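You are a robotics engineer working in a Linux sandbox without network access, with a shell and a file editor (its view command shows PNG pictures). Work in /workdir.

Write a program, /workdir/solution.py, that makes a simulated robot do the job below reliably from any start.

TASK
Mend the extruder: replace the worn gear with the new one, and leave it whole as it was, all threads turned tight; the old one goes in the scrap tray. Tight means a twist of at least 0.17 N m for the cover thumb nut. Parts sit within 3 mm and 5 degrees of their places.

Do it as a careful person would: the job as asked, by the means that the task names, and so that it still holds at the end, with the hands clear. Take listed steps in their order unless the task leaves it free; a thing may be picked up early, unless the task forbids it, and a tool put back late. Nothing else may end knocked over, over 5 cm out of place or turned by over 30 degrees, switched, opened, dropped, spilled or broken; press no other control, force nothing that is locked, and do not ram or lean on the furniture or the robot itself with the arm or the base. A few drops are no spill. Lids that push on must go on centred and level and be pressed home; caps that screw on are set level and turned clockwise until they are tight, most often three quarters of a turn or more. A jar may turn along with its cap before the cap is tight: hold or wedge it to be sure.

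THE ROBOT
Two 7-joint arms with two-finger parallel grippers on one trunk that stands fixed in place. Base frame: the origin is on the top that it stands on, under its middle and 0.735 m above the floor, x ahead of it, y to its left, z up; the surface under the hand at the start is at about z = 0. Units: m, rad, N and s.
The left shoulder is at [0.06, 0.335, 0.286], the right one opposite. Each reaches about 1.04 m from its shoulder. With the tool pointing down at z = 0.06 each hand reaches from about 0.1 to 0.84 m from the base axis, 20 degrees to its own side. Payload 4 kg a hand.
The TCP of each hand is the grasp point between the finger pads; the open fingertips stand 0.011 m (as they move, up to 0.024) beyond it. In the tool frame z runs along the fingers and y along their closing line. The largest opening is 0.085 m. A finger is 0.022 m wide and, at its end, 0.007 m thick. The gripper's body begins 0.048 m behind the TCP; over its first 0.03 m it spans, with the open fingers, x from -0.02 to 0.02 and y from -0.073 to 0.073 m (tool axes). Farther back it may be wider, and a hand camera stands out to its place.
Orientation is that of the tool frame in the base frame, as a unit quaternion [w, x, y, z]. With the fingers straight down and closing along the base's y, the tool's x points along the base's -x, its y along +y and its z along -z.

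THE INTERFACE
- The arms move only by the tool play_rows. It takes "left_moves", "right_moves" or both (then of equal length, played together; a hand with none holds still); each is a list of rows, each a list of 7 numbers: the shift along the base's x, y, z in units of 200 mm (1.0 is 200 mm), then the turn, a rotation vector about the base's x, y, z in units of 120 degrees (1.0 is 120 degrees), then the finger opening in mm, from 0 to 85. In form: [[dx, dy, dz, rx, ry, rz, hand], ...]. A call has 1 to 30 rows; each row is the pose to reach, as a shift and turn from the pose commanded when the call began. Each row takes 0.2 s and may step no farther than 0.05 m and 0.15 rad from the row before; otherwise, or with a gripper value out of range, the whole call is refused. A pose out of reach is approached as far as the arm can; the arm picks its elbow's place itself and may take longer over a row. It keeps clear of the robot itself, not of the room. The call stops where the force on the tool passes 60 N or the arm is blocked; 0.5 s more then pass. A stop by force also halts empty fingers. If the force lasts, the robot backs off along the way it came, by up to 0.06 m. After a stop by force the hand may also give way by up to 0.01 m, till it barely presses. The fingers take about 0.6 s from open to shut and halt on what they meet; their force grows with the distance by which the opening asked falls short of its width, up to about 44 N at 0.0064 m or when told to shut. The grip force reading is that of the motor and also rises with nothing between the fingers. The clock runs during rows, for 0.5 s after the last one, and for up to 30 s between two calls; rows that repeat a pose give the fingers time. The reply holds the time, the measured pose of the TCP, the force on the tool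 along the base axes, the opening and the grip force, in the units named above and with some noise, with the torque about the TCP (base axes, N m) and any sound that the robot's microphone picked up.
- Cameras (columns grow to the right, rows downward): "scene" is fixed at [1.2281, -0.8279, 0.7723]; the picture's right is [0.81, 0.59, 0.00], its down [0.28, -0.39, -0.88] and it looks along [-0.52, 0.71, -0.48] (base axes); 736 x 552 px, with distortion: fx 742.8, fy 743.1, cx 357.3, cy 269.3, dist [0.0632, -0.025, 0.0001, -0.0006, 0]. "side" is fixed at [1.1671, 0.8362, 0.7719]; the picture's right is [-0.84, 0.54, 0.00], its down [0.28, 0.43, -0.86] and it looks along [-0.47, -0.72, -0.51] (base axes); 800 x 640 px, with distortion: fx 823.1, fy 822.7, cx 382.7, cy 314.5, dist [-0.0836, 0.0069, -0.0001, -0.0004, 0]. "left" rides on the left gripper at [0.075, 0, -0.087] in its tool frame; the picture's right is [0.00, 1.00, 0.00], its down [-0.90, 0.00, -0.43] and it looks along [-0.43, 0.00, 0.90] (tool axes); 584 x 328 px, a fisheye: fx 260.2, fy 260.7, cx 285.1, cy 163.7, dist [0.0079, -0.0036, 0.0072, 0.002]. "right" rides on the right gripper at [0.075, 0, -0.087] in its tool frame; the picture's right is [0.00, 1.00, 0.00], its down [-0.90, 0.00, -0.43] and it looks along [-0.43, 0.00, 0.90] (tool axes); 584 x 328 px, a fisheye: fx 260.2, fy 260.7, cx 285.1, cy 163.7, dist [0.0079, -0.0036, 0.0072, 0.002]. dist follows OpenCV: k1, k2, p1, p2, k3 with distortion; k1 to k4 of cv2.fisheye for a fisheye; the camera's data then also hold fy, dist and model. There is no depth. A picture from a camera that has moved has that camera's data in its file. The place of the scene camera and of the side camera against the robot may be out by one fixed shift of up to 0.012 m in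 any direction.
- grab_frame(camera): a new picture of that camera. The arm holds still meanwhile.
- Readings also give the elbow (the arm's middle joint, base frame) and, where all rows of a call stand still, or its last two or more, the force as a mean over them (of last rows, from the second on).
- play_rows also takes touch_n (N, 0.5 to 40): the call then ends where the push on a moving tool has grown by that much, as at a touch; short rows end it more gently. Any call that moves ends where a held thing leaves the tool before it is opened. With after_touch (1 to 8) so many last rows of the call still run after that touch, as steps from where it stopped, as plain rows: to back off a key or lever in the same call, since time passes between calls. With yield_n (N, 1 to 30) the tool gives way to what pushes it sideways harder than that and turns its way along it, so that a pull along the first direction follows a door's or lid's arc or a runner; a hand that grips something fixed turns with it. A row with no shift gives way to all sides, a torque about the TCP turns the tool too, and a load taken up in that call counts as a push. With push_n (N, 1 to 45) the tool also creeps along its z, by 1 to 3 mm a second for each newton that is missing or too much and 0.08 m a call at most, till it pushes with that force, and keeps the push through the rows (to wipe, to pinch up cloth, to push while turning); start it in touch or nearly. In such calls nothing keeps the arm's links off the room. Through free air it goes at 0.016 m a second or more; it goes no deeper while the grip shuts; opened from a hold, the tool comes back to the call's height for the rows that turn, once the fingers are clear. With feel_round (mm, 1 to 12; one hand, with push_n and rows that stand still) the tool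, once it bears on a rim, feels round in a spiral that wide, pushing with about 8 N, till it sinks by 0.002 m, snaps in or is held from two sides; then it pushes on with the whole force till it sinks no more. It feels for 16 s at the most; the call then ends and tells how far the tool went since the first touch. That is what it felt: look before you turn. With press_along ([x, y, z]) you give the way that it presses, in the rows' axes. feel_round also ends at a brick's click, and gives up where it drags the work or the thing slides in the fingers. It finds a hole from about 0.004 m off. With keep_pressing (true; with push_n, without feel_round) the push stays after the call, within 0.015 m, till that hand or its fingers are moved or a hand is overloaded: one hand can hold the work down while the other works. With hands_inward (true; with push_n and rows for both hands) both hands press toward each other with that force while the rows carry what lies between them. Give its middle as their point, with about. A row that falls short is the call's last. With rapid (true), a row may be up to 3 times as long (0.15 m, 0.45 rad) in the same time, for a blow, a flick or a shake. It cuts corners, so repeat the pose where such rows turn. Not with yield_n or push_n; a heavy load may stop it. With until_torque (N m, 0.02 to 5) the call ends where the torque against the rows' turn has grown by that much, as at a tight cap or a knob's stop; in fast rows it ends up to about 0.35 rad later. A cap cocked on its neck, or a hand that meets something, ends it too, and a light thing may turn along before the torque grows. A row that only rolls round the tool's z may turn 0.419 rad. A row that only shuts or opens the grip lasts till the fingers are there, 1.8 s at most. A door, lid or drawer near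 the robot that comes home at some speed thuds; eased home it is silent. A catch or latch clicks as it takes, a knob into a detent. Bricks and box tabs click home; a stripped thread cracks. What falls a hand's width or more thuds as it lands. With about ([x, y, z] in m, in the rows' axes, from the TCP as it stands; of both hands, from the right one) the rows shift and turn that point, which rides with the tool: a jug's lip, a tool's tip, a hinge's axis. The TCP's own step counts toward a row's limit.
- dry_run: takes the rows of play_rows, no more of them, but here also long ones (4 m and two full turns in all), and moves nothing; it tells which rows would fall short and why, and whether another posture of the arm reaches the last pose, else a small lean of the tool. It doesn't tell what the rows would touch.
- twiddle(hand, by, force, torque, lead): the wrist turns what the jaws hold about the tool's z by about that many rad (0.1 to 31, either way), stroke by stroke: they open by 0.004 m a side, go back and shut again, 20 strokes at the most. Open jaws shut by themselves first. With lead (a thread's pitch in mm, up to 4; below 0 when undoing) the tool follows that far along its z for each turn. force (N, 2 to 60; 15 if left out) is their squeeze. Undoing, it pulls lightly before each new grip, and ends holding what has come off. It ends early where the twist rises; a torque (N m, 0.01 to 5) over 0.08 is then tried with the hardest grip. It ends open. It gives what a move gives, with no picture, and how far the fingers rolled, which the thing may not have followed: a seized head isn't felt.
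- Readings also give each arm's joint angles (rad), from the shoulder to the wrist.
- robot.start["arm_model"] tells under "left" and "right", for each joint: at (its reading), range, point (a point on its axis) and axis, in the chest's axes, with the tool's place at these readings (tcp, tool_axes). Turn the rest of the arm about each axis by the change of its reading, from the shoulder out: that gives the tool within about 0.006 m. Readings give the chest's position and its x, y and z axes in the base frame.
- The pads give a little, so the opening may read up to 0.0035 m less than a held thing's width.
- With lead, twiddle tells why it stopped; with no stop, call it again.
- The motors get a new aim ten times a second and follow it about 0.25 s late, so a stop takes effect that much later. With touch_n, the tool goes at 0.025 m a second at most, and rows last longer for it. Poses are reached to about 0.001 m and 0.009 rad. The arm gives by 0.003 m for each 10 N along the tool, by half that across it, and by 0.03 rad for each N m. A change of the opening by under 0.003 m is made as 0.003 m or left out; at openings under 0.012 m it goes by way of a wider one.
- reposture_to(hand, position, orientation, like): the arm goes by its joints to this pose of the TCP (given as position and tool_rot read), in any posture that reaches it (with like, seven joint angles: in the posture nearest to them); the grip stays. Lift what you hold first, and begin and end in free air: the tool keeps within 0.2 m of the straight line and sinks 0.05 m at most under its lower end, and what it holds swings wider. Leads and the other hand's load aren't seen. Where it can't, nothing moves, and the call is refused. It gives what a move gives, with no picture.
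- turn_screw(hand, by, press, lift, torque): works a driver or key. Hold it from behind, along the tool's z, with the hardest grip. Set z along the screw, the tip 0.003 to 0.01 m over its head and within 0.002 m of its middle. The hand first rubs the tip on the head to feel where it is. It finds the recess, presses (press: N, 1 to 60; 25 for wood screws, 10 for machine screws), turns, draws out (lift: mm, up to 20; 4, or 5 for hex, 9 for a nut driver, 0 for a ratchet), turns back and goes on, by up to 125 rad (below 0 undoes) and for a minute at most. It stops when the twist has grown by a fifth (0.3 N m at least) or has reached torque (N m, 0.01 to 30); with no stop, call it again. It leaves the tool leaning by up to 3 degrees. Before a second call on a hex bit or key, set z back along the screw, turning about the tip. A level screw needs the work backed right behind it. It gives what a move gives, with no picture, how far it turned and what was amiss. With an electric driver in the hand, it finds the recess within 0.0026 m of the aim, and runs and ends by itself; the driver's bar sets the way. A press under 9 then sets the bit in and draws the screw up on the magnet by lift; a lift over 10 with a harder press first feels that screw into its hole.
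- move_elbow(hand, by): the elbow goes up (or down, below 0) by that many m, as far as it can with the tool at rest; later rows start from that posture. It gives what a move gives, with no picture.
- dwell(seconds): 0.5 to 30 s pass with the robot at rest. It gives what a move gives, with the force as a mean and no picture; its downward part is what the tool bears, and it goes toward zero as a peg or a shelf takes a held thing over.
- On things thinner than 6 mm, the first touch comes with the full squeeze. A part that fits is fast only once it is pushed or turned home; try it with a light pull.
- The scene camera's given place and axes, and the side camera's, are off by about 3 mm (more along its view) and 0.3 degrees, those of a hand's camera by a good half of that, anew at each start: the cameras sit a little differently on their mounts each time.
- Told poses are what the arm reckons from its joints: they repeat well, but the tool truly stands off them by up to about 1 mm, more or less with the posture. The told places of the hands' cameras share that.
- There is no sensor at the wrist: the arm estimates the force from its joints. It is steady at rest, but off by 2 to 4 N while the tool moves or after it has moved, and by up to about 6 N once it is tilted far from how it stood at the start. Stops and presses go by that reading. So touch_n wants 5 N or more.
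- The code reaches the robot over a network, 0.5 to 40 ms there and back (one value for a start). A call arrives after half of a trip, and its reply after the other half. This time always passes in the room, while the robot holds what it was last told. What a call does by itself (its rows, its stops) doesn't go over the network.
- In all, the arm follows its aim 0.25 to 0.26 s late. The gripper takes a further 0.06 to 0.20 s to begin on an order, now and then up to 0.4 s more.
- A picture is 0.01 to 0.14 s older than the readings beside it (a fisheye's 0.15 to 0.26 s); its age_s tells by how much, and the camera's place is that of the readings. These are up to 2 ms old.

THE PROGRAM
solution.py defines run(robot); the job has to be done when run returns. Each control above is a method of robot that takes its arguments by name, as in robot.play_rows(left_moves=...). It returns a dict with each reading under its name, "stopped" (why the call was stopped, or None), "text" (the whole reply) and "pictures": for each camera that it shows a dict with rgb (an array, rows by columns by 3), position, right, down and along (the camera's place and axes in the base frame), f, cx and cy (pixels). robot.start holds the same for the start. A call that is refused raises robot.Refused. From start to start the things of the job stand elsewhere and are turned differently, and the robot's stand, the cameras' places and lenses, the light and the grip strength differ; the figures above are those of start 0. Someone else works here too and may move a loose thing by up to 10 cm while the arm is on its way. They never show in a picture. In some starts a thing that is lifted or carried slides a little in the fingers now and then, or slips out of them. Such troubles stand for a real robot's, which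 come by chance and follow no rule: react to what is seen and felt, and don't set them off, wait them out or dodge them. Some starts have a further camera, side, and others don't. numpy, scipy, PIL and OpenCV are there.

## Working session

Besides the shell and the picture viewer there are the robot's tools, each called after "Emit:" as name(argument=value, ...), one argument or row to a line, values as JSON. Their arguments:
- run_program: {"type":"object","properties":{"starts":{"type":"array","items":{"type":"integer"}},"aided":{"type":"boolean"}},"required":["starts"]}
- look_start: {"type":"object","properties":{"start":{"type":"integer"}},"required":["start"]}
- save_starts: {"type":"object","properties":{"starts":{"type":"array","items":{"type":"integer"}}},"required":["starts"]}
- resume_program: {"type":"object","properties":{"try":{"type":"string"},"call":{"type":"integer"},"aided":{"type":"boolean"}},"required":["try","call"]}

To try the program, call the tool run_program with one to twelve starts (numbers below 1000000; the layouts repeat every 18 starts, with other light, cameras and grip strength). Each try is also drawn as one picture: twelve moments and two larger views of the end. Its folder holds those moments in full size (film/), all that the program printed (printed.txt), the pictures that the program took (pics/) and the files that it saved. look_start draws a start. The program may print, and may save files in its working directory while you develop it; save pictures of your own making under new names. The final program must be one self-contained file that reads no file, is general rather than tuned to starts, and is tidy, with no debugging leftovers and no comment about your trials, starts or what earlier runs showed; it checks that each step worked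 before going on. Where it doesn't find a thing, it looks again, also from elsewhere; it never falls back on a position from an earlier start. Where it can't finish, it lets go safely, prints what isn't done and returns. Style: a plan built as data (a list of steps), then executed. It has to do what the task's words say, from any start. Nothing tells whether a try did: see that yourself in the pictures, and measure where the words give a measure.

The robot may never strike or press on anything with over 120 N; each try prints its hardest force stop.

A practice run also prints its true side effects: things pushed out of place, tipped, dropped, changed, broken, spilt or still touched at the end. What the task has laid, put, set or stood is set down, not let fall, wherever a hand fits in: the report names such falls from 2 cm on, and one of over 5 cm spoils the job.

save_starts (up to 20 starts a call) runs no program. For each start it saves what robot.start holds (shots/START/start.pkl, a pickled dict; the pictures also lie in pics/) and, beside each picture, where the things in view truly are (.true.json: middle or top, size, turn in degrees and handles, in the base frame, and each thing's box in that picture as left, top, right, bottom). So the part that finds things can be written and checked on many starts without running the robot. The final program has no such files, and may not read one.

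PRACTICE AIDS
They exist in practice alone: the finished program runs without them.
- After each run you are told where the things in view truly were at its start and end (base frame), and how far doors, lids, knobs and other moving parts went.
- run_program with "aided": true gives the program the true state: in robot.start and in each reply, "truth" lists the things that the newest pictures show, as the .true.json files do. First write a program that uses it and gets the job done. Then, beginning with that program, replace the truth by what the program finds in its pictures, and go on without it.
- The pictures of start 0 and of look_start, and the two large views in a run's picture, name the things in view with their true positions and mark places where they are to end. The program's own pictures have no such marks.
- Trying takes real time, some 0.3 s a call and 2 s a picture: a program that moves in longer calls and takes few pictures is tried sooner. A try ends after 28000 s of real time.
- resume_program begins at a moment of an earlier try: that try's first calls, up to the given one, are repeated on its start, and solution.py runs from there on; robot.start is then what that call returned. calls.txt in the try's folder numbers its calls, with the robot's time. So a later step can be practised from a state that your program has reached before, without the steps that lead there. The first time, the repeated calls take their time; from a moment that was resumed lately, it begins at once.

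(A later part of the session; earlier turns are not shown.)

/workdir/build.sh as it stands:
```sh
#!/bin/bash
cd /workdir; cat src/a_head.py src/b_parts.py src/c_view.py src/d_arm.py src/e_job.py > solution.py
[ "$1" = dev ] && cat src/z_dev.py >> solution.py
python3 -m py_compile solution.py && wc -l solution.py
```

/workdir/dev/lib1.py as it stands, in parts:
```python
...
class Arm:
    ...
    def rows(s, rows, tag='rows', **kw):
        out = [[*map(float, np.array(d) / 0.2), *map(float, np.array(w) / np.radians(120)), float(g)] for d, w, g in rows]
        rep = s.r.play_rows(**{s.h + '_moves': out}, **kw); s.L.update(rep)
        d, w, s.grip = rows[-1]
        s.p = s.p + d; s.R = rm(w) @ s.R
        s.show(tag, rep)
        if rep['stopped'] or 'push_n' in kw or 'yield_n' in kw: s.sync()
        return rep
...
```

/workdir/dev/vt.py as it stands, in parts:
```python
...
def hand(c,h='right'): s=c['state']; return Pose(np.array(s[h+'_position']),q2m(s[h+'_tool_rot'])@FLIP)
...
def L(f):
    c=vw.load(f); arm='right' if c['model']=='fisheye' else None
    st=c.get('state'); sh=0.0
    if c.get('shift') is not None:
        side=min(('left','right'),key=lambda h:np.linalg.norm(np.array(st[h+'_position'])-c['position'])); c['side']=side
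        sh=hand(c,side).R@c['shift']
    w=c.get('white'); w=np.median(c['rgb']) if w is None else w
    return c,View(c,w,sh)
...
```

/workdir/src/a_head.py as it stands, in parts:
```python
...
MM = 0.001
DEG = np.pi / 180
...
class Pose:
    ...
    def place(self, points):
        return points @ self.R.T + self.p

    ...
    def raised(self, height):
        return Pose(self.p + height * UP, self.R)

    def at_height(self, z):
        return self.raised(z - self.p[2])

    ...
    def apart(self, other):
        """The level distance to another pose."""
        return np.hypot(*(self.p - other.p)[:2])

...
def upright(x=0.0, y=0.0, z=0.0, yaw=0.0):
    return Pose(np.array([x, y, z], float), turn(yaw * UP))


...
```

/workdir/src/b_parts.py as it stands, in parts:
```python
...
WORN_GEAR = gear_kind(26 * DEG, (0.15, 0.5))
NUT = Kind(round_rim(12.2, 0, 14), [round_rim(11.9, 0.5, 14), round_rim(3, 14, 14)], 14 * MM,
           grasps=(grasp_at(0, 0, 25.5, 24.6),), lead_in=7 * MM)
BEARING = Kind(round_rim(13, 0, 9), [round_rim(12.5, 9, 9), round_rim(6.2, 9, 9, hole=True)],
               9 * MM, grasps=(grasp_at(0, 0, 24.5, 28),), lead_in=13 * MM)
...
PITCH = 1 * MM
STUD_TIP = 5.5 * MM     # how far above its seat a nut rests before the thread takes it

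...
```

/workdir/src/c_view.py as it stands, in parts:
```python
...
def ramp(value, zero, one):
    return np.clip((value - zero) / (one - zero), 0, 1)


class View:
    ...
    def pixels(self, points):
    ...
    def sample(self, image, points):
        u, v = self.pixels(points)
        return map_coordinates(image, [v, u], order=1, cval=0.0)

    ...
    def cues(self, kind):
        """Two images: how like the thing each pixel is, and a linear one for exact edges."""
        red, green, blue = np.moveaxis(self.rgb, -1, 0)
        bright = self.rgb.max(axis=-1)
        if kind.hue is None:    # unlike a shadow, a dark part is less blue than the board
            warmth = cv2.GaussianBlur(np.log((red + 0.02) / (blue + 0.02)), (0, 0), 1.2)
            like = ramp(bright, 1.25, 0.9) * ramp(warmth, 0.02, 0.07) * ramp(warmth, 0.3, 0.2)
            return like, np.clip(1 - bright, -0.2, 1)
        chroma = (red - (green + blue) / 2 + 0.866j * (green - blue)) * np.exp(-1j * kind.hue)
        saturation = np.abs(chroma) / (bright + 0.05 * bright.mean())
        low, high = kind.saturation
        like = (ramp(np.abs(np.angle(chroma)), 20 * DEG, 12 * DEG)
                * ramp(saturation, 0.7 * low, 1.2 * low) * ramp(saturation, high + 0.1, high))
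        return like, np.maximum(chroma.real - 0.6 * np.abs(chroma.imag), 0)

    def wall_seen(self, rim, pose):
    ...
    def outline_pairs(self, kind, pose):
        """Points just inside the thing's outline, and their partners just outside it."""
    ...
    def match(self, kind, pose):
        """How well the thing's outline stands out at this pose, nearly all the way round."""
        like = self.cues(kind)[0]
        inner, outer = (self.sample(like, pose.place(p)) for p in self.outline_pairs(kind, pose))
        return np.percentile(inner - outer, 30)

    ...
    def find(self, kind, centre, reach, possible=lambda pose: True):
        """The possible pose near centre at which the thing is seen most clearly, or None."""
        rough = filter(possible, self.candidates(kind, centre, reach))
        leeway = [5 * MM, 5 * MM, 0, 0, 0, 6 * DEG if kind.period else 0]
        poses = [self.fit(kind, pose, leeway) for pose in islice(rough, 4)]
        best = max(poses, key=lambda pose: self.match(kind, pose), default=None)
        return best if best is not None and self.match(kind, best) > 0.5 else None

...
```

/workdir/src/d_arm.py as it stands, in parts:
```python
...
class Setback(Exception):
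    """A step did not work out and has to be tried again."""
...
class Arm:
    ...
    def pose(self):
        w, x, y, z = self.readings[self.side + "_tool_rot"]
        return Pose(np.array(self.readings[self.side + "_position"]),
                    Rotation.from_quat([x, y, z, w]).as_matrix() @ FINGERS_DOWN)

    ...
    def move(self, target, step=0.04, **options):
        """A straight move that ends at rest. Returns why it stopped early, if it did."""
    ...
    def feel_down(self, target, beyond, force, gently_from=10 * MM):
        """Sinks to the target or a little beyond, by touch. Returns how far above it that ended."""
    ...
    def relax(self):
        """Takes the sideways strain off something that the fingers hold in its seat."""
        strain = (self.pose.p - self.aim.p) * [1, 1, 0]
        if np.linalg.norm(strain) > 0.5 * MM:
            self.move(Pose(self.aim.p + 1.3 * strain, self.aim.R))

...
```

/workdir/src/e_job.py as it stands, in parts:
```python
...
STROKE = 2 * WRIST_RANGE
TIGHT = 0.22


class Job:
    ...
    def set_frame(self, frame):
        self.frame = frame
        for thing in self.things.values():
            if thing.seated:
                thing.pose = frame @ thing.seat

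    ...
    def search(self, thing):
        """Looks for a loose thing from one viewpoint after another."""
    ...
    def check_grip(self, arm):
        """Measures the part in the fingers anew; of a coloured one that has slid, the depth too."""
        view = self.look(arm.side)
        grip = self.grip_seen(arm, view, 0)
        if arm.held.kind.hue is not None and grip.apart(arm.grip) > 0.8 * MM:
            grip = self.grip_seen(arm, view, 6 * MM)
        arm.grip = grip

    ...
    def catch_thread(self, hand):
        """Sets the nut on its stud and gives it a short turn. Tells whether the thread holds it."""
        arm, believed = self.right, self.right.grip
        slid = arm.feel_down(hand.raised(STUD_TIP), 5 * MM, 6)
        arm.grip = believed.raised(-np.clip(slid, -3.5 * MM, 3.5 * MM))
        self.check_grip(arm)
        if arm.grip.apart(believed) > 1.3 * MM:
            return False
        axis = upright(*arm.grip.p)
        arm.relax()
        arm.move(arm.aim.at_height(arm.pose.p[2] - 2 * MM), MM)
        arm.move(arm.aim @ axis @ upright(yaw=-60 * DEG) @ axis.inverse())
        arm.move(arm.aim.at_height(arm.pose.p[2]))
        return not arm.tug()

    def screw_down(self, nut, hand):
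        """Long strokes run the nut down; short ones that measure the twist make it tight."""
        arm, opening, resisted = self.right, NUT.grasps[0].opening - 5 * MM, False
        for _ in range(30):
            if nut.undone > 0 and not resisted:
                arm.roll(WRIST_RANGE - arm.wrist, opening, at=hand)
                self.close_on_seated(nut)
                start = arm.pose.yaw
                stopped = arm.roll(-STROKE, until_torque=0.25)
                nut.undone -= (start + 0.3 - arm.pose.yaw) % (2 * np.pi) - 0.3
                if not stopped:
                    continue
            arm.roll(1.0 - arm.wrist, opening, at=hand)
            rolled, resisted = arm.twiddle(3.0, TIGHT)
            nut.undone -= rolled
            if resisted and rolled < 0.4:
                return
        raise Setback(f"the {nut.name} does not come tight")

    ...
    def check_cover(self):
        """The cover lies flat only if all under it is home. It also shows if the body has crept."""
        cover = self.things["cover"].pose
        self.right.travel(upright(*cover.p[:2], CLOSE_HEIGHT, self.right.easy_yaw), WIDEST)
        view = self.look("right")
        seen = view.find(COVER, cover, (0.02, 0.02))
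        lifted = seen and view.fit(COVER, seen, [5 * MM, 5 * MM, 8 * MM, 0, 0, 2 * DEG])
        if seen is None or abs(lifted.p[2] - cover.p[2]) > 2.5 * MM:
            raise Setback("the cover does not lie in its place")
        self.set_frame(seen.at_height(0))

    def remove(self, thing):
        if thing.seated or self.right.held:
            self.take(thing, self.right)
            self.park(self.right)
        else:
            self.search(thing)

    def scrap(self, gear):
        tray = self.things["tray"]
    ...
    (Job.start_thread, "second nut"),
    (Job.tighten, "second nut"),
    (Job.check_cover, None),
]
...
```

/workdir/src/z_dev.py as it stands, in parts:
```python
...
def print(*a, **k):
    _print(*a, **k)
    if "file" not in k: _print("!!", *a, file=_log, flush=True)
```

```bash
cd /workdir; python3 - <<'E'
p='src/e_job.py'; s=open(p).read()
def rep(a,b):
    global s
    assert s.count(a)==1,(a,s.count(a)); s=s.replace(a,b)
rep('''        slid = arm.feel_down(hand.raised(STUD_TIP), 5 * MM, 6)
        arm.grip = believed.raised(-np.clip(slid, -3.5 * MM, 3.5 * MM))
        self.check_grip(arm)
        if arm.grip.apart(believed) > 1.3 * MM:
            return False
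        axis = upright(*arm.grip.p)
        arm.relax()
        arm.move(arm.aim.at_height(arm.pose.p[2] - 2 * MM), MM)
''','''        arm.feel_down(hand.raised(STUD_TIP), 5 * MM, 6)
        arm.relax()
        arm.move(arm.aim.at_height(arm.pose.p[2] - 2 * MM), MM)
        slid = arm.pose.p[2] - hand.p[2] - STUD_TIP
        if abs(slid) > 1.2 * MM:
            arm.grip = believed.raised(-np.clip(slid, -3.5 * MM, 3.5 * MM))
        self.check_grip(arm)
        if arm.grip.apart(believed) > 1.5 * MM:     # off its stud, it must not be turned
            return False
        axis = upright(*believed.p)
''')
rep("TIGHT = 0.22\n","TIGHT = 0.25            # N m, with a margin over the 0.17 asked for\n")
rep("until_torque=0.25","until_torque=TIGHT")
rep('''        self.set_frame(seen.at_height(0))

''','''        self.set_frame(seen.at_height(0))
        return view

    def inspect(self):
        view = self.check_cover()
        for thing in self.things.values():
            if thing.kind in (NUT, BEARING) and view.match(thing.kind, thing.pose) < 0.3:
                raise Setback(f"the {thing.name} is not seen in its seat")

''')
rep('''    (Job.tighten, "second nut"),
    (Job.check_cover, None),''','''    (Job.tighten, "second nut"),
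    (Job.inspect, None),''')
open(p,'w').write(s)
p='src/b_parts.py'; s=open(p).read()
rep("STUD_TIP = 5.5 * MM","STUD_TIP = 5.7 * MM")
open(p,'w').write(s)
E
./build.sh dev
```

```text
1283 solution.py
```

Emit:
run_program(
  starts=[180,181,183,185,187,188,189,190,191,193],
)

```text
start 180: the program ran to its end; ended at 812 s after 477 calls; force stops 0; side effects: none; picture: runs/018_start180/film.png
truly, at the start (base frame, m): new gear middle [0.652, -0.092, 0.024], turned 102.0 degrees; idler arm middle [0.58, -0.049, 0.086], turned 90.0 degrees; shaft bearing middle [0.57, -0.07, 0.099], turned 90.0 degrees; gear cover middle [0.57, -0.07, 0.098], turned 90.0 degrees; cover thumb nut middle [0.57, -0.122, 0.108], turned 90.0 degrees; cover thumb nut middle [0.57, -0.018, 0.108], turned 90.0 degrees; worn gear middle [0.57, -0.07, 0.082], turned 90.0 degrees; extruder scrap top [0.645, 0.155, 0.015], turned 90.0 degrees; leaflet middle [0.291, -0.098, 0.133], turned 94.0 degrees; scrap tray middle [0.645, 0.155, 0.023], turned 90.0 degrees; extruder body middle [0.57, -0.07, 0.059], turned 90.0 degrees; extruder service board middle [0.57, -0.07, 0.011], turned 90.0 degrees
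truly, at the end (base frame, m): new gear middle [0.57, -0.069, 0.082], turned 37.0 degrees; idler arm middle [0.579, -0.048, 0.086], turned 91.0 degrees; shaft bearing middle [0.57, -0.069, 0.099], turned 90.0 degrees; gear cover middle [0.57, -0.069, 0.098], turned 91.0 degrees; cover thumb nut middle [0.571, -0.121, 0.108], turned 69.0 degrees; cover thumb nut middle [0.57, -0.017, 0.108], turned 112.0 degrees; worn gear middle [0.647, 0.152, 0.028], turned 35.0 degrees; extruder scrap top [0.646, 0.155, 0.015], turned 90.0 degrees; leaflet middle [0.291, -0.098, 0.133], turned 94.0 degrees; scrap tray middle [0.646, 0.155, 0.023], turned 90.0 degrees
The extruder is whole again with its new gear, and the worn gear is in the tray.

start 181: the program ran to its end; ended at 829 s after 476 calls; force stops 0; side effects: none; picture: runs/018_start181/film.png
truly, at the start (base frame, m): new gear middle [0.472, -0.012, 0.024], turned -68.0 degrees; idler arm middle [0.58, -0.049, 0.086], turned 90.0 degrees; shaft bearing middle [0.57, -0.07, 0.099], turned 90.0 degrees; gear cover middle [0.57, -0.07, 0.098], turned 90.0 degrees; cover thumb nut middle [0.57, -0.122, 0.108], turned 90.0 degrees; cover thumb nut middle [0.57, -0.018, 0.108], turned 90.0 degrees; worn gear middle [0.57, -0.07, 0.082], turned 90.0 degrees; extruder scrap top [0.645, 0.155, 0.015], turned 90.0 degrees; leaflet middle [0.282, -0.069, 0.133], turned 88.0 degrees; scrap tray middle [0.645, 0.155, 0.023], turned 90.0 degrees; extruder body middle [0.57, -0.07, 0.059], turned 90.0 degrees; extruder service board middle [0.57, -0.07, 0.011], turned 90.0 degrees
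truly, at the end (base frame, m): new gear middle [0.568, -0.071, 0.082], turned -73.0 degrees; idler arm middle [0.578, -0.05, 0.086], turned 90.0 degrees; shaft bearing middle [0.568, -0.07, 0.099], turned 90.0 degrees; gear cover middle [0.568, -0.071, 0.098], turned 89.0 degrees; cover thumb nut middle [0.567, -0.122, 0.108], turned 86.0 degrees; cover thumb nut middle [0.569, -0.019, 0.108], turned 105.0 degrees; worn gear middle [0.647, 0.154, 0.028], turned 35.0 degrees; extruder scrap top [0.645, 0.155, 0.015], turned 90.0 degrees; leaflet middle [0.282, -0.069, 0.133], turned 88.0 degrees; scrap tray middle [0.645, 0.155, 0.023], turned 90.0 degrees
The extruder is whole again with its new gear, and the worn gear is in the tray.

start 183: the program ran to its end; ended at 807 s after 461 calls; force stops 0; side effects: none; picture: runs/018_start183/film.png
truly, at the start (base frame, m): new gear middle [0.417, 0.028, 0.024], turned 160.0 degrees; idler arm middle [0.529, 0.001, 0.086], turned 90.0 degrees; shaft bearing middle [0.52, -0.02, 0.099], turned 90.0 degrees; gear cover middle [0.52, -0.02, 0.098], turned 90.0 degrees; cover thumb nut middle [0.52, -0.072, 0.108], turned 90.0 degrees; cover thumb nut middle [0.52, 0.032, 0.108], turned 90.0 degrees; worn gear middle [0.52, -0.02, 0.082], turned 90.0 degrees; extruder scrap top [0.446, 0.157, 0.015], turned -82.0 degrees; extruder body middle [0.52, -0.02, 0.059], turned 90.0 degrees; scrap tray middle [0.446, 0.157, 0.023], turned -82.0 degrees; extruder service board middle [0.52, -0.02, 0.011], turned 90.0 degrees; leaflet middle [0.225, -0.001, 0.133], turned 82.0 degrees
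truly, at the end (base frame, m): new gear middle [0.519, -0.021, 0.082], turned 162.0 degrees; idler arm middle [0.529, 0.0, 0.086], turned 90.0 degrees; shaft bearing middle [0.519, -0.021, 0.099], turned 90.0 degrees; gear cover middle [0.519, -0.021, 0.098], turned 90.0 degrees; cover thumb nut middle [0.519, -0.073, 0.108], turned 80.0 degrees; cover thumb nut middle [0.52, 0.031, 0.108], turned 101.0 degrees; worn gear middle [0.447, 0.158, 0.028], turned 44.0 degrees; extruder scrap top [0.446, 0.157, 0.015], turned -82.0 degrees; scrap tray middle [0.446, 0.157, 0.023], turned -82.0 degrees
The extruder is whole again with its new gear, and the worn gear is in the tray.

start 185: the program ran to its end; ended at 835 s after 482 calls; force stops 0; side effects: none; picture: runs/018_start185/film.png
truly, at the start (base frame, m): new gear middle [0.517, 0.047, 0.024], turned 77.0 degrees; idler arm middle [0.58, -0.099, 0.086], turned 90.0 degrees; shaft bearing middle [0.57, -0.12, 0.099], turned 90.0 degrees; gear cover middle [0.57, -0.12, 0.098], turned 90.0 degrees; cover thumb nut middle [0.57, -0.172, 0.108], turned 90.0 degrees; cover thumb nut middle [0.57, -0.068, 0.108], turned 90.0 degrees; worn gear middle [0.57, -0.12, 0.082], turned 90.0 degrees; extruder scrap top [0.645, 0.105, 0.015], turned 90.0 degrees; extruder body middle [0.57, -0.12, 0.059], turned 90.0 degrees; leaflet middle [0.287, -0.107, 0.133], turned 95.0 degrees; extruder service board middle [0.57, -0.12, 0.011], turned 90.0 degrees; scrap tray middle [0.645, 0.105, 0.023], turned 90.0 degrees
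truly, at the end (base frame, m): new gear middle [0.57, -0.121, 0.082], turned 72.0 degrees; idler arm middle [0.58, -0.1, 0.086], turned 90.0 degrees; shaft bearing middle [0.57, -0.121, 0.099], turned 102.0 degrees; gear cover middle [0.57, -0.12, 0.098], turned 90.0 degrees; cover thumb nut middle [0.569, -0.173, 0.108], turned 82.0 degrees; cover thumb nut middle [0.57, -0.069, 0.108], turned 104.0 degrees; worn gear middle [0.646, 0.103, 0.028], turned 141.0 degrees; extruder scrap top [0.645, 0.105, 0.015], turned 90.0 degrees; leaflet middle [0.287, -0.107, 0.133], turned 95.0 degrees; extruder body middle [0.57, -0.121, 0.059], turned 89.0 degrees; extruder service board middle [0.57, -0.12, 0.011], turned 90.0 degrees
The extruder is whole again with its new gear, and the worn gear is in the tray.

start 187: the program ran to its end; ended at 834 s after 476 calls; force stops 0; side effects: none; picture: runs/018_start187/film.png
truly, at the start (base frame, m): new gear middle [0.467, 0.041, 0.024], turned 147.0 degrees; idler arm middle [0.58, -0.049, 0.086], turned 90.0 degrees; shaft bearing middle [0.57, -0.07, 0.099], turned 90.0 degrees; gear cover middle [0.57, -0.07, 0.098], turned 90.0 degrees; cover thumb nut middle [0.57, -0.122, 0.108], turned 90.0 degrees; cover thumb nut middle [0.57, -0.018, 0.108], turned 90.0 degrees; worn gear middle [0.57, -0.07, 0.082], turned 90.0 degrees; extruder scrap top [0.645, 0.155, 0.015], turned 90.0 degrees; extruder body middle [0.57, -0.07, 0.059], turned 90.0 degrees; leaflet middle [0.271, -0.087, 0.133], turned 90.0 degrees; extruder service board middle [0.57, -0.07, 0.011], turned 90.0 degrees
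truly, at the end (base frame, m): new gear middle [0.568, -0.07, 0.082], turned 162.0 degrees; idler arm middle [0.577, -0.049, 0.086], turned 91.0 degrees; shaft bearing middle [0.568, -0.07, 0.099], turned 90.0 degrees; gear cover middle [0.567, -0.071, 0.098], turned 90.0 degrees; cover thumb nut middle [0.568, -0.122, 0.108], turned 78.0 degrees; cover thumb nut middle [0.568, -0.018, 0.108], turned 112.0 degrees; worn gear middle [0.645, 0.156, 0.028], turned 142.0 degrees; extruder scrap top [0.645, 0.155, 0.015], turned 90.0 degrees; leaflet middle [0.271, -0.087, 0.133], turned 90.0 degrees; scrap tray middle [0.645, 0.155, 0.023], turned 90.0 degrees
The extruder is whole again with its new gear, and the worn gear is in the tray.

start 188: the program ran to its end; ended at 868 s after 500 calls; force stops 0; side effects: none; picture: runs/018_start188/film.png
truly, at the start (base frame, m): new gear middle [0.462, -0.01, 0.024], turned 147.0 degrees; idler arm middle [0.58, -0.099, 0.086], turned 90.0 degrees; shaft bearing middle [0.57, -0.12, 0.099], turned 90.0 degrees; gear cover middle [0.57, -0.12, 0.098], turned 90.0 degrees; cover thumb nut middle [0.57, -0.172, 0.108], turned 90.0 degrees; cover thumb nut middle [0.57, -0.068, 0.108], turned 90.0 degrees; worn gear middle [0.57, -0.12, 0.082], turned 90.0 degrees; extruder scrap top [0.645, 0.105, 0.015], turned 90.0 degrees; extruder body middle [0.57, -0.12, 0.059], turned 90.0 degrees; extruder service board middle [0.57, -0.12, 0.011], turned 90.0 degrees; leaflet middle [0.275, -0.099, 0.133], turned 88.0 degrees; scrap tray middle [0.645, 0.105, 0.023], turned 90.0 degrees
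truly, at the end (base frame, m): new gear middle [0.572, -0.119, 0.082], turned 145.0 degrees; idler arm middle [0.582, -0.098, 0.086], turned 90.0 degrees; shaft bearing middle [0.573, -0.12, 0.099], turned 91.0 degrees; gear cover middle [0.573, -0.12, 0.098], turned 90.0 degrees; cover thumb nut middle [0.572, -0.172, 0.108], turned 83.0 degrees; cover thumb nut middle [0.572, -0.068, 0.108], turned 113.0 degrees; worn gear middle [0.644, 0.105, 0.028], turned 161.0 degrees; extruder scrap top [0.645, 0.105, 0.015], turned 90.0 degrees; leaflet middle [0.275, -0.099, 0.133], turned 88.0 degrees; extruder body middle [0.572, -0.12, 0.059], turned 90.0 degrees; extruder service board middle [0.57, -0.12, 0.011], turned 90.0 degrees
The extruder is whole again with its new gear, and the worn gear is in the tray.

start 189: the program ran to its end; ended at 859 s after 477 calls; force stops 0; side effects: none; picture: runs/018_start189/film.png
truly, at the start (base frame, m): new gear middle [0.476, -0.088, 0.024], turned -36.0 degrees; idler arm middle [0.58, -0.049, 0.086], turned 90.0 degrees; shaft bearing middle [0.57, -0.07, 0.099], turned 90.0 degrees; gear cover middle [0.57, -0.07, 0.098], turned 90.0 degrees; cover thumb nut middle [0.57, -0.122, 0.108], turned 90.0 degrees; cover thumb nut middle [0.57, -0.018, 0.108], turned 90.0 degrees; worn gear middle [0.57, -0.07, 0.082], turned 90.0 degrees; extruder scrap top [0.545, 0.126, 0.015], turned 149.0 degrees; scrap tray middle [0.545, 0.126, 0.023], turned 149.0 degrees; extruder body middle [0.57, -0.07, 0.059], turned 90.0 degrees; leaflet middle [0.261, -0.091, 0.133], turned 92.0 degrees; extruder service board middle [0.57, -0.07, 0.011], turned 90.0 degrees
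truly, at the end (base frame, m): new gear middle [0.572, -0.071, 0.082], turned -36.0 degrees; idler arm middle [0.582, -0.05, 0.086], turned 90.0 degrees; shaft bearing middle [0.572, -0.071, 0.099], turned 89.0 degrees; gear cover middle [0.573, -0.071, 0.098], turned 89.0 degrees; cover thumb nut middle [0.572, -0.123, 0.108], turned 86.0 degrees; cover thumb nut middle [0.573, -0.019, 0.108], turned 100.0 degrees; worn gear middle [0.546, 0.127, 0.028], turned 95.0 degrees; extruder scrap top [0.545, 0.126, 0.015], turned 149.0 degrees; leaflet middle [0.261, -0.091, 0.133], turned 92.0 degrees; scrap tray middle [0.545, 0.126, 0.023], turned 149.0 degrees
The extruder is whole again with its new gear, and the worn gear is in the tray.

start 190: the program ran to its end; ended at 775 s after 456 calls; force stops 0; side effects: none; picture: runs/018_start190/film.png
truly, at the start (base frame, m): new gear middle [0.462, -0.02, 0.024], turned -156.0 degrees; idler arm middle [0.58, -0.099, 0.086], turned 90.0 degrees; shaft bearing middle [0.57, -0.12, 0.099], turned 90.0 degrees; gear cover middle [0.57, -0.12, 0.098], turned 90.0 degrees; cover thumb nut middle [0.57, -0.172, 0.108], turned 90.0 degrees; cover thumb nut middle [0.57, -0.068, 0.108], turned 90.0 degrees; worn gear middle [0.57, -0.12, 0.082], turned 90.0 degrees; extruder scrap top [0.573, 0.082, 0.015], turned 106.0 degrees; leaflet middle [0.296, -0.137, 0.133], turned 90.0 degrees; extruder body middle [0.57, -0.12, 0.059], turned 90.0 degrees; extruder service board middle [0.57, -0.12, 0.011], turned 90.0 degrees; scrap tray middle [0.573, 0.082, 0.023], turned 106.0 degrees
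truly, at the end (base frame, m): new gear middle [0.571, -0.12, 0.082], turned -160.0 degrees; idler arm middle [0.58, -0.099, 0.086], turned 90.0 degrees; shaft bearing middle [0.571, -0.121, 0.099], turned 90.0 degrees; gear cover middle [0.571, -0.12, 0.098], turned 90.0 degrees; cover thumb nut middle [0.571, -0.172, 0.108], turned 90.0 degrees; cover thumb nut middle [0.571, -0.068, 0.108], turned 110.0 degrees; worn gear middle [0.574, 0.082, 0.028], turned 52.0 degrees; extruder scrap top [0.573, 0.082, 0.015], turned 106.0 degrees; leaflet middle [0.296, -0.137, 0.133], turned 90.0 degrees; extruder body middle [0.571, -0.12, 0.059], turned 90.0 degrees; extruder service board middle [0.57, -0.12, 0.011], turned 90.0 degrees
inspect: the bearing is not seen in its seat
The extruder is whole again with its new gear, and the worn gear is in the tray.

start 191: the program ran to its end; ended at 828 s after 475 calls; force stops 0; side effects: none; picture: runs/018_start191/film.png
truly, at the start (base frame, m): new gear middle [0.47, -0.12, 0.024], turned 94.0 degrees; idler arm middle [0.58, -0.049, 0.086], turned 90.0 degrees; shaft bearing middle [0.57, -0.07, 0.099], turned 90.0 degrees; gear cover middle [0.57, -0.07, 0.098], turned 90.0 degrees; cover thumb nut middle [0.57, -0.122, 0.108], turned 90.0 degrees; cover thumb nut middle [0.57, -0.018, 0.108], turned 90.0 degrees; worn gear middle [0.57, -0.07, 0.082], turned 90.0 degrees; extruder scrap top [0.542, 0.114, 0.015], turned -118.0 degrees; leaflet middle [0.266, -0.084, 0.133], turned 90.0 degrees; extruder body middle [0.57, -0.07, 0.059], turned 90.0 degrees; extruder service board middle [0.57, -0.07, 0.011], turned 90.0 degrees; scrap tray middle [0.542, 0.114, 0.023], turned -118.0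 degrees
truly, at the end (base frame, m): new gear middle [0.571, -0.071, 0.082], turned 89.0 degrees; idler arm middle [0.581, -0.05, 0.086], turned 89.0 degrees; shaft bearing middle [0.571, -0.071, 0.099], turned 89.0 degrees; gear cover middle [0.572, -0.071, 0.098], turned 89.0 degrees; cover thumb nut middle [0.57, -0.123, 0.108], turned 79.0 degrees; cover thumb nut middle [0.572, -0.019, 0.108], turned 96.0 degrees; worn gear middle [0.543, 0.115, 0.028], turned 116.0 degrees; extruder scrap top [0.543, 0.114, 0.015], turned -118.0 degrees; leaflet middle [0.266, -0.084, 0.133], turned 90.0 degrees; scrap tray middle [0.543, 0.114, 0.023], turned -118.0 degrees
The extruder is whole again with its new gear, and the worn gear is in the tray.

start 193: the program ran to its end; ended at 813 s after 463 calls; force stops 0; side effects: none; picture: runs/018_start193/film.png
truly, at the start (base frame, m): new gear middle [0.466, -0.094, 0.024], turned 60.0 degrees; idler arm middle [0.58, -0.049, 0.086], turned 90.0 degrees; shaft bearing middle [0.57, -0.07, 0.099], turned 90.0 degrees; gear cover middle [0.57, -0.07, 0.098], turned 90.0 degrees; cover thumb nut middle [0.57, -0.122, 0.108], turned 90.0 degrees; cover thumb nut middle [0.57, -0.018, 0.108], turned 90.0 degrees; worn gear middle [0.57, -0.07, 0.082], turned 90.0 degrees; extruder scrap top [0.473, 0.095, 0.015], turned -152.0 degrees; leaflet middle [0.269, -0.09, 0.133], turned 97.0 degrees; extruder body middle [0.57, -0.07, 0.059], turned 90.0 degrees; scrap tray middle [0.473, 0.095, 0.023], turned -152.0 degrees; extruder service board middle [0.57, -0.07, 0.011], turned 90.0 degrees
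truly, at the end (base frame, m): new gear middle [0.57, -0.068, 0.082], turned 56.0 degrees; idler arm middle [0.579, -0.047, 0.086], turned 91.0 degrees; shaft bearing middle [0.57, -0.069, 0.099], turned 105.0 degrees; gear cover middle [0.57, -0.068, 0.098], turned 91.0 degrees; cover thumb nut middle [0.57, -0.121, 0.108], turned 80.0 degrees; cover thumb nut middle [0.57, -0.017, 0.108], turned 127.0 degrees; worn gear middle [0.474, 0.096, 0.028], turned 71.0 degrees; extruder scrap top [0.473, 0.096, 0.015], turned -152.0 degrees; leaflet middle [0.269, -0.09, 0.133], turned 97.0 degrees; scrap tray middle [0.473, 0.096, 0.023], turned -152.0 degrees
The extruder is whole again with its new gear, and the worn gear is in the tray.
```

```bash
cd /workdir; cat runs/01[68]_start*/log.txt | grep "= spot" | awk '{n=$3; if($4!~/^r[0-9]/) n=n" "$4; m=$NF; k=n" "(m=="None"?"None":(substr(m,2)+0<0.7?"<0.7":(substr(m,2)+0<0.9?"<0.9":"ok"))); c[k]++} END{for(k in c) print k,c[k]}' | sort; grep -H "= spot" runs/01[68]_start*/log.txt | grep "None\|m0\.[0-7]" | sed 's/runs.//; s/.log.txt//' | cut -c1-120; grep -h "= screw_down" runs/018*/log.txt | awk '{printf "%s ",$NF}'; echo; tail -22 runs/018_start190/log.txt | grep "PIC\|!!"
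```

```text
bearing <0.9 1
bearing ok 35
cover ok 36
first nut ok 36
idler None 1
idler ok 40
new gear <0.9 2
new gear None 2
new gear ok 58
second nut ok 36
tray ok 72
worn gear <0.7 1
worn gear <0.9 1
worn gear ok 39
016_start14:    = spot idler r20 None
018_start181:    = spot new gear r20 None
018_start185:    = spot worn gear r20 (642.9 105.7 15.0) yaw52.7 tilt0.0 m0.51
018_start189:    = spot new gear r330 None
3.8 4.4 4.5 4.5 4.5 4.6 4.2 4.4 4.4 4.5 4.5 4.3 4.2 5.0 4.4 4.5 4.4 4.3 4.2 4.5 
  #451 t=769.4 PIC p056 right
!! inspect: the bearing is not seen in its seat
  #454 t=771.4 PIC p057 right
!! The extruder is whole again with its new gear, and the worn gear is in the tray.
```

```bash
cd /workdir; grep -B1 "m0.51" runs/018_start185/log.txt | cut -c1-100; grep -B1 -A8 "r20 None" runs/018_start181/log.txt | cut -c1-120;  grep -B1 -A4 "r330 None" runs/018_start189/log.txt | cut -c1-120; cat > dev/f6.py <<'E'
exec(open('/workdir/dev/vt.py').read())
import re
ims=[]
def panel(f,kind,P,half=45):
    c,v=L(f); u,w=v.pixels(P.place(np.array([0,0,kind.height/2]))); x0=int(u-half); y0=int(np.clip(w-half,0,1e9))
    a=cv2.resize(c['rgb'][y0:y0+2*half,x0:x0+2*half],None,fx=4,fy=4,interpolation=cv2.INTER_CUBIC)
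    l=v.cues(kind)[0][y0:y0+2*half,x0:x0+2*half]; b=cv2.resize((np.dstack([l]*3)*255).astype(np.uint8),None,fx=4,fy=4,interpolation=cv2.INTER_NEAREST)
    print(f,'match %.2f'%v.match(kind,P),'white',c['white'],'centre rgb',c['rgb'][int(w)-2:int(w)+3,int(u)+12:int(u)+16].reshape(-1,3).mean(0))
    ims.append(np.vstack([a,b]))
panel('/workdir/runs/018_start190/p056.pkl',BEARING,upright(.571,-.1205,.094))
panel('/workdir/runs/016_start14/p013.pkl',BEARING,upright(.5195,-.0216,.094))
log=open('/workdir/runs/018_start185/log.txt').read()
p=re.search(r'PIC (p\d+) right\n    = spot worn gear r20 \(642.9',log)[1]
panel(f'/workdir/runs/018_start185/{p}.pkl',WORN_GEAR,upright(.6429,.1057,.015),)
from PIL import Image; Image.fromarray(np.hstack(ims)).save('/workdir/v/a.png')
E
python3 dev/f6.py
```

```text
  #247 t=414.0 PIC p028 left
    = spot worn gear r20 (642.9 105.7 15.0) yaw52.7 tilt0.0 m0.51
  #253 t=430.6 PIC p029 right
    = spot new gear r20 None
    = spot new gear r110 (513.0 39.8 11.0) yaw7.4 tilt0.0 m1.00
    = best_grasp 0 (513.0 39.8 45.5) yaw-82.6 tilt0.0 room 9
  #254 t=431.8 r move<glide  (468.7 -11.8 168.7) yaw-89.4 tilt0.1 F(1 1 0) Tz0.12 o=30.0/0 w=0.84 ez=0.63 
  #255 t=433.0 r move<glide  (513.1 39.5 168.4) yaw-82.5 tilt0.0 F(2 1 -1) Tz0.02 o=30.0/0 w=0.93 ez=0.59 
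  #256 t=434.1 r move<glide  (512.8 40.1 90.5) yaw-82.5 tilt0.0 F(2 1 -1) Tz-0.01 o=30.0/0 w=0.92 ez=0.56 
  #257 t=434.1 PIC p030 right
    = spot new gear r20 (513.6 40.6 11.0) yaw4.2 tilt0.0 m1.00
  #258 t=435.1 r move<glide  (513.5 40.8 90.2) yaw-85.7 tilt0.2 F(2 0 -2) Tz0.08 o=30.0/0 w=0.87 ez=0.56 
  #21 t=29.9 PIC p006 scene
    = spot new gear r330 None
  #22 t=29.9 PIC p007 side
    = spot new gear r330 (482.5 -78.5 11.0) yaw3.1 tilt0.0 m0.81
STEP search tray call 22
  #23 t=29.9 PIC p008 scene
/workdir/runs/018_start190/p056.pkl match 0.39 white [ 93.28 108.26 116.02] centre rgb [36.6  40.45 43.5 ]
/workdir/runs/016_start14/p013.pkl match 0.53 white [82.67 91.11 94.39] centre rgb [38.6  39.95 40.65]Traceback (most recent call last):
  File "/workdir/dev/f6.py", line 13, in <module>
    p=re.search(r'PIC (p\d+) right\n    = spot worn gear r20 \(642.9',log)[1]
      ~~~~~~~~~~~~~~~~~~~~~~~~~~~~~~~~~~~~~~~~~~~~~~~~~~~~~~~~~~~~~~~~~~~~^^^
TypeError: 'NoneType' object is not subscriptable
```

View /workdir/v/a.png

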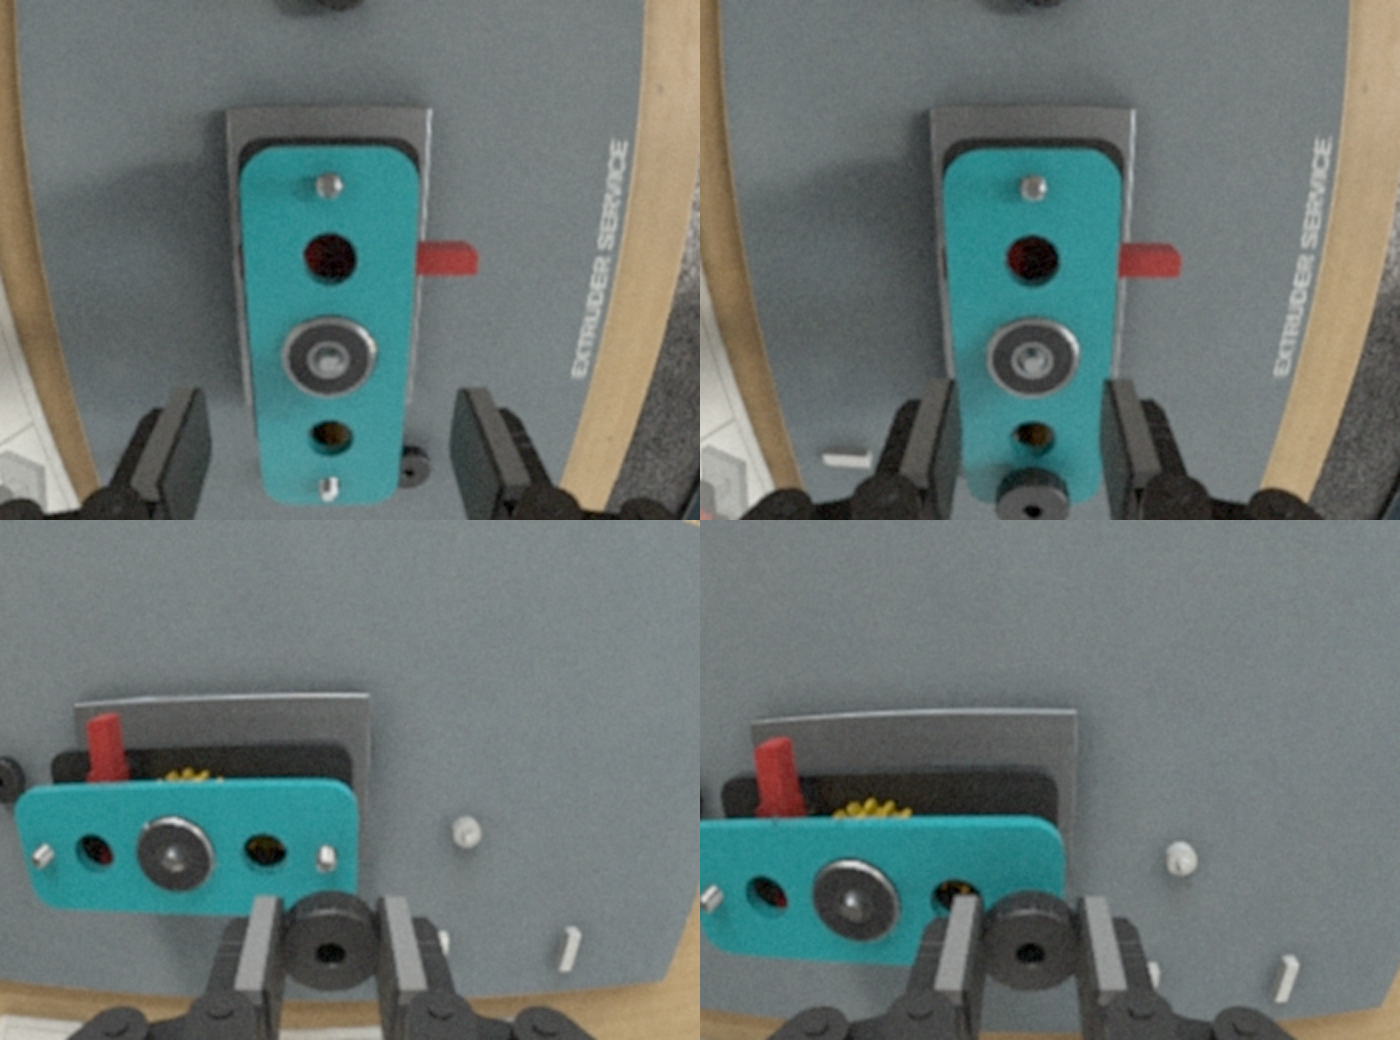

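```bash
cd /workdir; sed -i "s/PIC (p\\\\d+) right/PIC (p\\\\d+) left/" dev/f6.py; python3 dev/f6.py
```

```text
/workdir/runs/018_start190/p056.pkl match 0.39 white [ 93.28 108.26 116.02] centre rgb [36.6  40.45 43.5 ]
/workdir/runs/016_start14/p013.pkl match 0.53 white [82.67 91.11 94.39] centre rgb [38.6  39.95 40.65]
/workdir/runs/018_start185/p028.pkl match 0.49 white [106.09 112.52 114.92] centre rgb [57.05 47.8  38.55]
```

View /workdir/v/a.png

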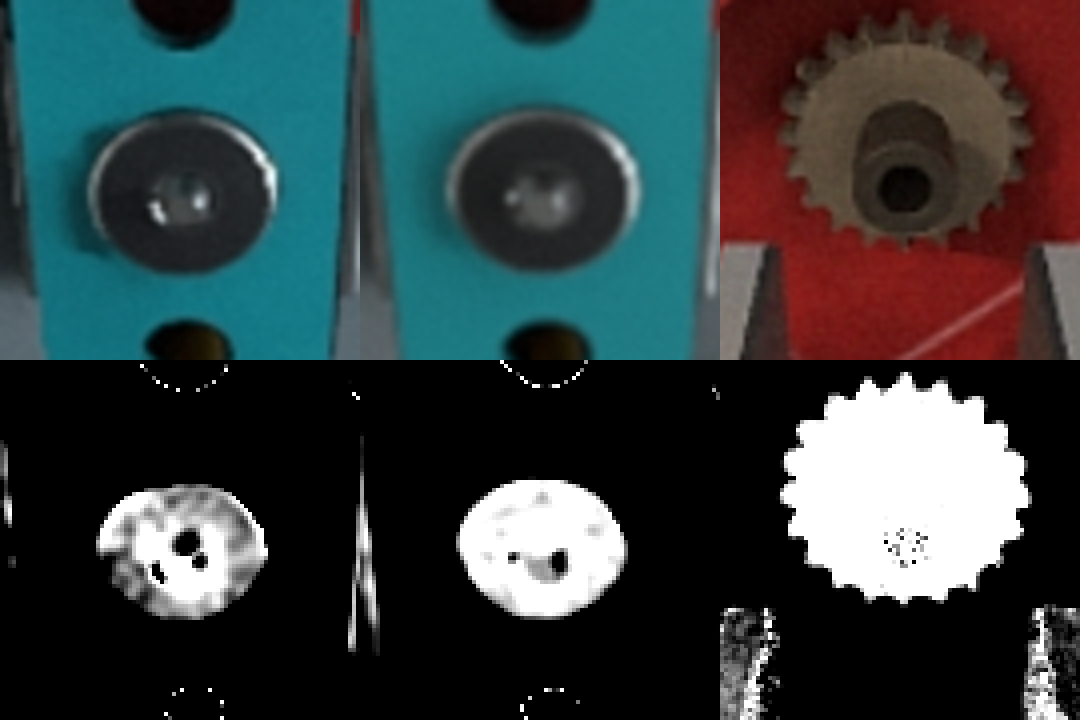

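```bash
cd /workdir; cat > dev/f7.py <<'E'
exec(open('/workdir/dev/vt.py').read())
import re,glob
for d in sorted(glob.glob('/workdir/runs/01[68]_start*'))+sorted(glob.glob('/workdir/runs/0[2-9]?_start*')):
    log=open(d+'/log.txt').read(); rows={}
    for m in re.finditer(r'PIC (p\d+) right\n    = spot (bearing|first nut|second nut) r20 \(([-\d.]+) ([-\d.]+) ([-\d.]+)\).* m([\d.]+)',log):
        c,v=L(f'{d}/{m[1]}.pkl'); k=BEARING if m[2]=='bearing' else NUT
        P=upright(*[float(m[i])/1e3 for i in (3,4,5)])
        r,g,b=np.moveaxis(v.rgb,-1,0); br=v.rgb.max(-1); w=cv2.GaussianBlur(np.log((r+.02)/(b+.02)),(0,0),1.2)
        a,o=v.outline_pairs(k,P)
        ring=np.concatenate([o+np.c_[k.outline.normals,np.zeros(len(o))]*e for e in (0,.002,.004)])
        wi,bi=v.sample(w,P.place(a)),v.sample(br,P.place(a)); wo,bo=v.sample(w,P.place(ring)),v.sample(br,P.place(ring))
        dark=bo<np.percentile(bo,25)
        rows.setdefault(k is NUT,[]).append([np.median(wi),np.median(bi),np.median(wo[dark]),np.median(bo[dark]),np.median(wo),np.median(bo),float(m[6])])
    print(d[14:].ljust(14),' | '.join('%s in w%.3f b%.2f  sh w%.3f b%.2f  out w%.3f b%.2f m%.2f'%('N' if n else 'B',*np.mean(R,0)[:6],np.min(R,0)[6]) for n,R in sorted(rows.items())))
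E
python3 dev/f7.py
```

```text
016_start12    B in w0.087 b0.49  sh w0.014 b0.64  out w0.004 b0.99 m0.98 | N in w0.104 b0.45  sh w0.010 b0.60  out w0.005 b0.91 m0.95
016_start14    B in w0.085 b0.34  sh w0.001 b0.48  out w0.005 b0.60 m0.97 | N in w0.099 b0.46  sh w0.002 b0.77  out w-0.008 b1.07 m1.00
016_start15    B in w0.123 b0.35  sh w0.015 b0.48  out w0.007 b0.53 m0.99 | N in w0.113 b0.46  sh w0.007 b0.62  out w-0.010 b1.08 m1.00
016_start16    B in w0.099 b0.38  sh w-0.018 b0.51  out w-0.005 b0.63 m1.00 | N in w0.111 b0.51  sh w0.011 b0.65  out w-0.001 b0.83 m0.90
016_start17    B in w0.106 b0.40  sh w0.012 b0.51  out w0.013 b0.59 m0.94 | N in w0.112 b0.53  sh w0.027 b0.59  out w-0.002 b1.10 m1.00
016_start2     B in w0.113 b0.30  sh w0.020 b0.41  out w0.007 b0.53 m0.97 | N in w0.108 b0.44  sh w0.009 b0.57  out w-0.008 b0.88 m1.00
016_start4     B in w0.092 b0.42  sh w-0.027 b0.55  out w-0.008 b0.68 m1.00 | N in w0.108 b0.52  sh w0.005 b0.74  out w-0.005 b1.09 m1.00
016_start6     B in w0.094 b0.32  sh w-0.002 b0.43  out w0.003 b0.53 m0.99 | N in w0.097 b0.36  sh w0.001 b0.55  out w-0.009 b0.79 m1.00
018_start180   B in w0.096 b0.35  sh w-0.017 b0.47  out w-0.010 b0.58 m1.00 | N in w0.108 b0.43  sh w-0.005 b0.60  out w-0.008 b0.82 m1.00
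018_start181   B in w0.100 b0.47  sh w0.006 b0.62  out w0.012 b0.73 m0.99 | N in w0.103 b0.53  sh w0.006 b0.77  out w-0.003 b1.13 m1.00
018_start183   B in w0.080 b0.33  sh w-0.026 b0.47  out w-0.025 b0.59 m0.97 | N in w0.090 b0.41  sh w0.004 b0.59  out w-0.008 b0.93 m0.97
018_start185   B in w0.104 b0.40  sh w0.008 b0.49  out w-0.006 b0.68 m1.00 | N in w0.106 b0.51  sh w-0.004 b0.65  out w-0.004 b0.88 m1.00
018_start187   B in w0.081 b0.31  sh w-0.013 b0.44  out w0.005 b0.52 m0.93 | N in w0.109 b0.46  sh w0.004 b0.69  out w-0.016 b1.04 m1.00
018_start188   B in w0.109 b0.38  sh w0.007 b0.51  out w0.006 b0.60 m1.00 | N in w0.113 b0.46  sh w0.005 b0.59  out w-0.009 b0.91 m1.00
018_start189   B in w0.068 b0.46  sh w-0.014 b0.68  out w-0.018 b0.96 m0.84 | N in w0.098 b0.49  sh w-0.018 b0.64  out w-0.019 b0.85 m1.00
018_start190   B in w0.087 b0.17  sh w-0.013 b0.30  out w-0.008 b0.44 m0.98 | N in w0.099 b0.30  sh w-0.004 b0.42  out w-0.007 b0.81 m0.95
018_start191   B in w0.115 b0.36  sh w0.000 b0.46  out w-0.010 b0.61 m1.00 | N in w0.113 b0.50  sh w0.013 b0.56  out w0.000 b0.87 m1.00
018_start193   B in w0.081 b0.39  sh w0.012 b0.45  out w-0.016 b0.89 m0.96 | N in w0.116 b0.33  sh w0.009 b0.50  out w-0.018 b0.84 m0.98
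```

```bash
cd /workdir; python3 - <<'E'
def edit(p,pairs):
    s=open(p).read()
    for a,b in pairs:
        assert s.count(a)==1,(a,s.count(a)); s=s.replace(a,b)
    open(p,'w').write(s)
edit('src/c_view.py',[('''        like = (ramp(np.abs(np.angle(chroma)), 20 * DEG, 12 * DEG)
                * ramp(saturation, 0.7 * low, 1.2 * low) * ramp(saturation, high + 0.1, high))
        return like, np.maximum(chroma.real - 0.6 * np.abs(chroma.imag), 0)
''','''        not_too_vivid = ramp(saturation, high + 0.1, high)
        like = ramp(np.abs(np.angle(chroma)), 20 * DEG, 12 * DEG)
        like *= ramp(saturation, 0.7 * low, 1.2 * low) * not_too_vivid
        return like, np.maximum(chroma.real - 0.6 * np.abs(chroma.imag), 0) * not_too_vivid
''')])
edit('src/e_job.py',[("if thing.kind in (NUT, BEARING) and view.match(thing.kind, thing.pose) < 0.3:","if thing.kind is NUT and view.match(NUT, thing.pose) < 0.3:")])
E
cat > dev/f8.py <<'E'
exec(open('/workdir/dev/vt.py').read())
import re,glob
for d in sorted(glob.glob('/workdir/runs/01[68]_start*')):
    log=open(d+'/log.txt').read(); out=[]
    for m in re.finditer(r'PIC (p\d+) \w+\n    = spot (worn gear) r20 \(([-\d.]+) ([-\d.]+) ([-\d.]+)\).* m([\d.]+)',log):
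        c,v=L(f'{d}/{m[1]}.pkl'); P=upright(*[float(m[i])/1e3 for i in (3,4,5)])
        Q=v.find(WORN_GEAR,P,(.02,.02)); out.append('z%s m%s->%.2f d%.1f'%(m[5],m[6],v.match(WORN_GEAR,Q),Q.apart(P)*1e3))
    print(d[14:],*out)
E
python3 dev/f8.py
```

```text
016_start12 z15.0 m1.00->1.00 d3.4
016_start14 z11.0 m1.00->1.00 d0.1 z15.0 m1.00->1.00 d3.9
016_start15 z11.0 m1.00->1.00 d0.1 z11.0 m1.00->1.00 d1.2 z15.0 m1.00->1.00 d3.7
016_start16 z11.0 m1.00->1.00 d0.1 z11.0 m1.00->1.00 d0.1 z11.0 m1.00->1.00 d0.0 z15.0 m1.00->1.00 d4.0
016_start17 z15.0 m1.00->1.00 d3.6
016_start2 z11.0 m1.00->1.00 d0.0 z11.0 m1.00->1.00 d0.1 z15.0 m0.89->1.00 d3.2
016_start4 z11.0 m1.00->1.00 d0.0 z11.0 m1.00->1.00 d0.1 z15.0 m1.00->1.00 d4.0
016_start6 z11.0 m1.00->1.00 d0.1 z11.0 m1.00->1.00 d0.0 z15.0 m1.00->1.00 d3.1
018_start180 z11.0 m1.00->1.00 d0.0 z11.0 m1.00->1.00 d0.0 z15.0 m1.00->1.00 d1.2
018_start181 z11.0 m1.00->1.00 d0.0 z11.0 m1.00->1.00 d0.1 z15.0 m1.00->1.00 d0.8
018_start183 z15.0 m1.00->1.00 d3.1
018_start185 z11.0 m1.00->1.00 d0.1 z11.0 m1.00->1.00 d0.0 z15.0 m0.51->1.00 d5.4
018_start187 z11.0 m1.00->1.00 d0.1 z11.0 m1.00->1.00 d0.2 z15.0 m1.00->1.00 d2.8
018_start188 z11.0 m1.00->1.00 d0.1 z11.0 m1.00->1.00 d0.2 z15.0 m1.00->1.00 d3.6
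018_start189 z15.0 m1.00->1.00 d3.2
018_start190 z15.0 m1.00->1.00 d3.9
018_start191 z15.0 m1.00->1.00 d2.5
018_start193 z15.0 m1.00->1.00 d2.9
```

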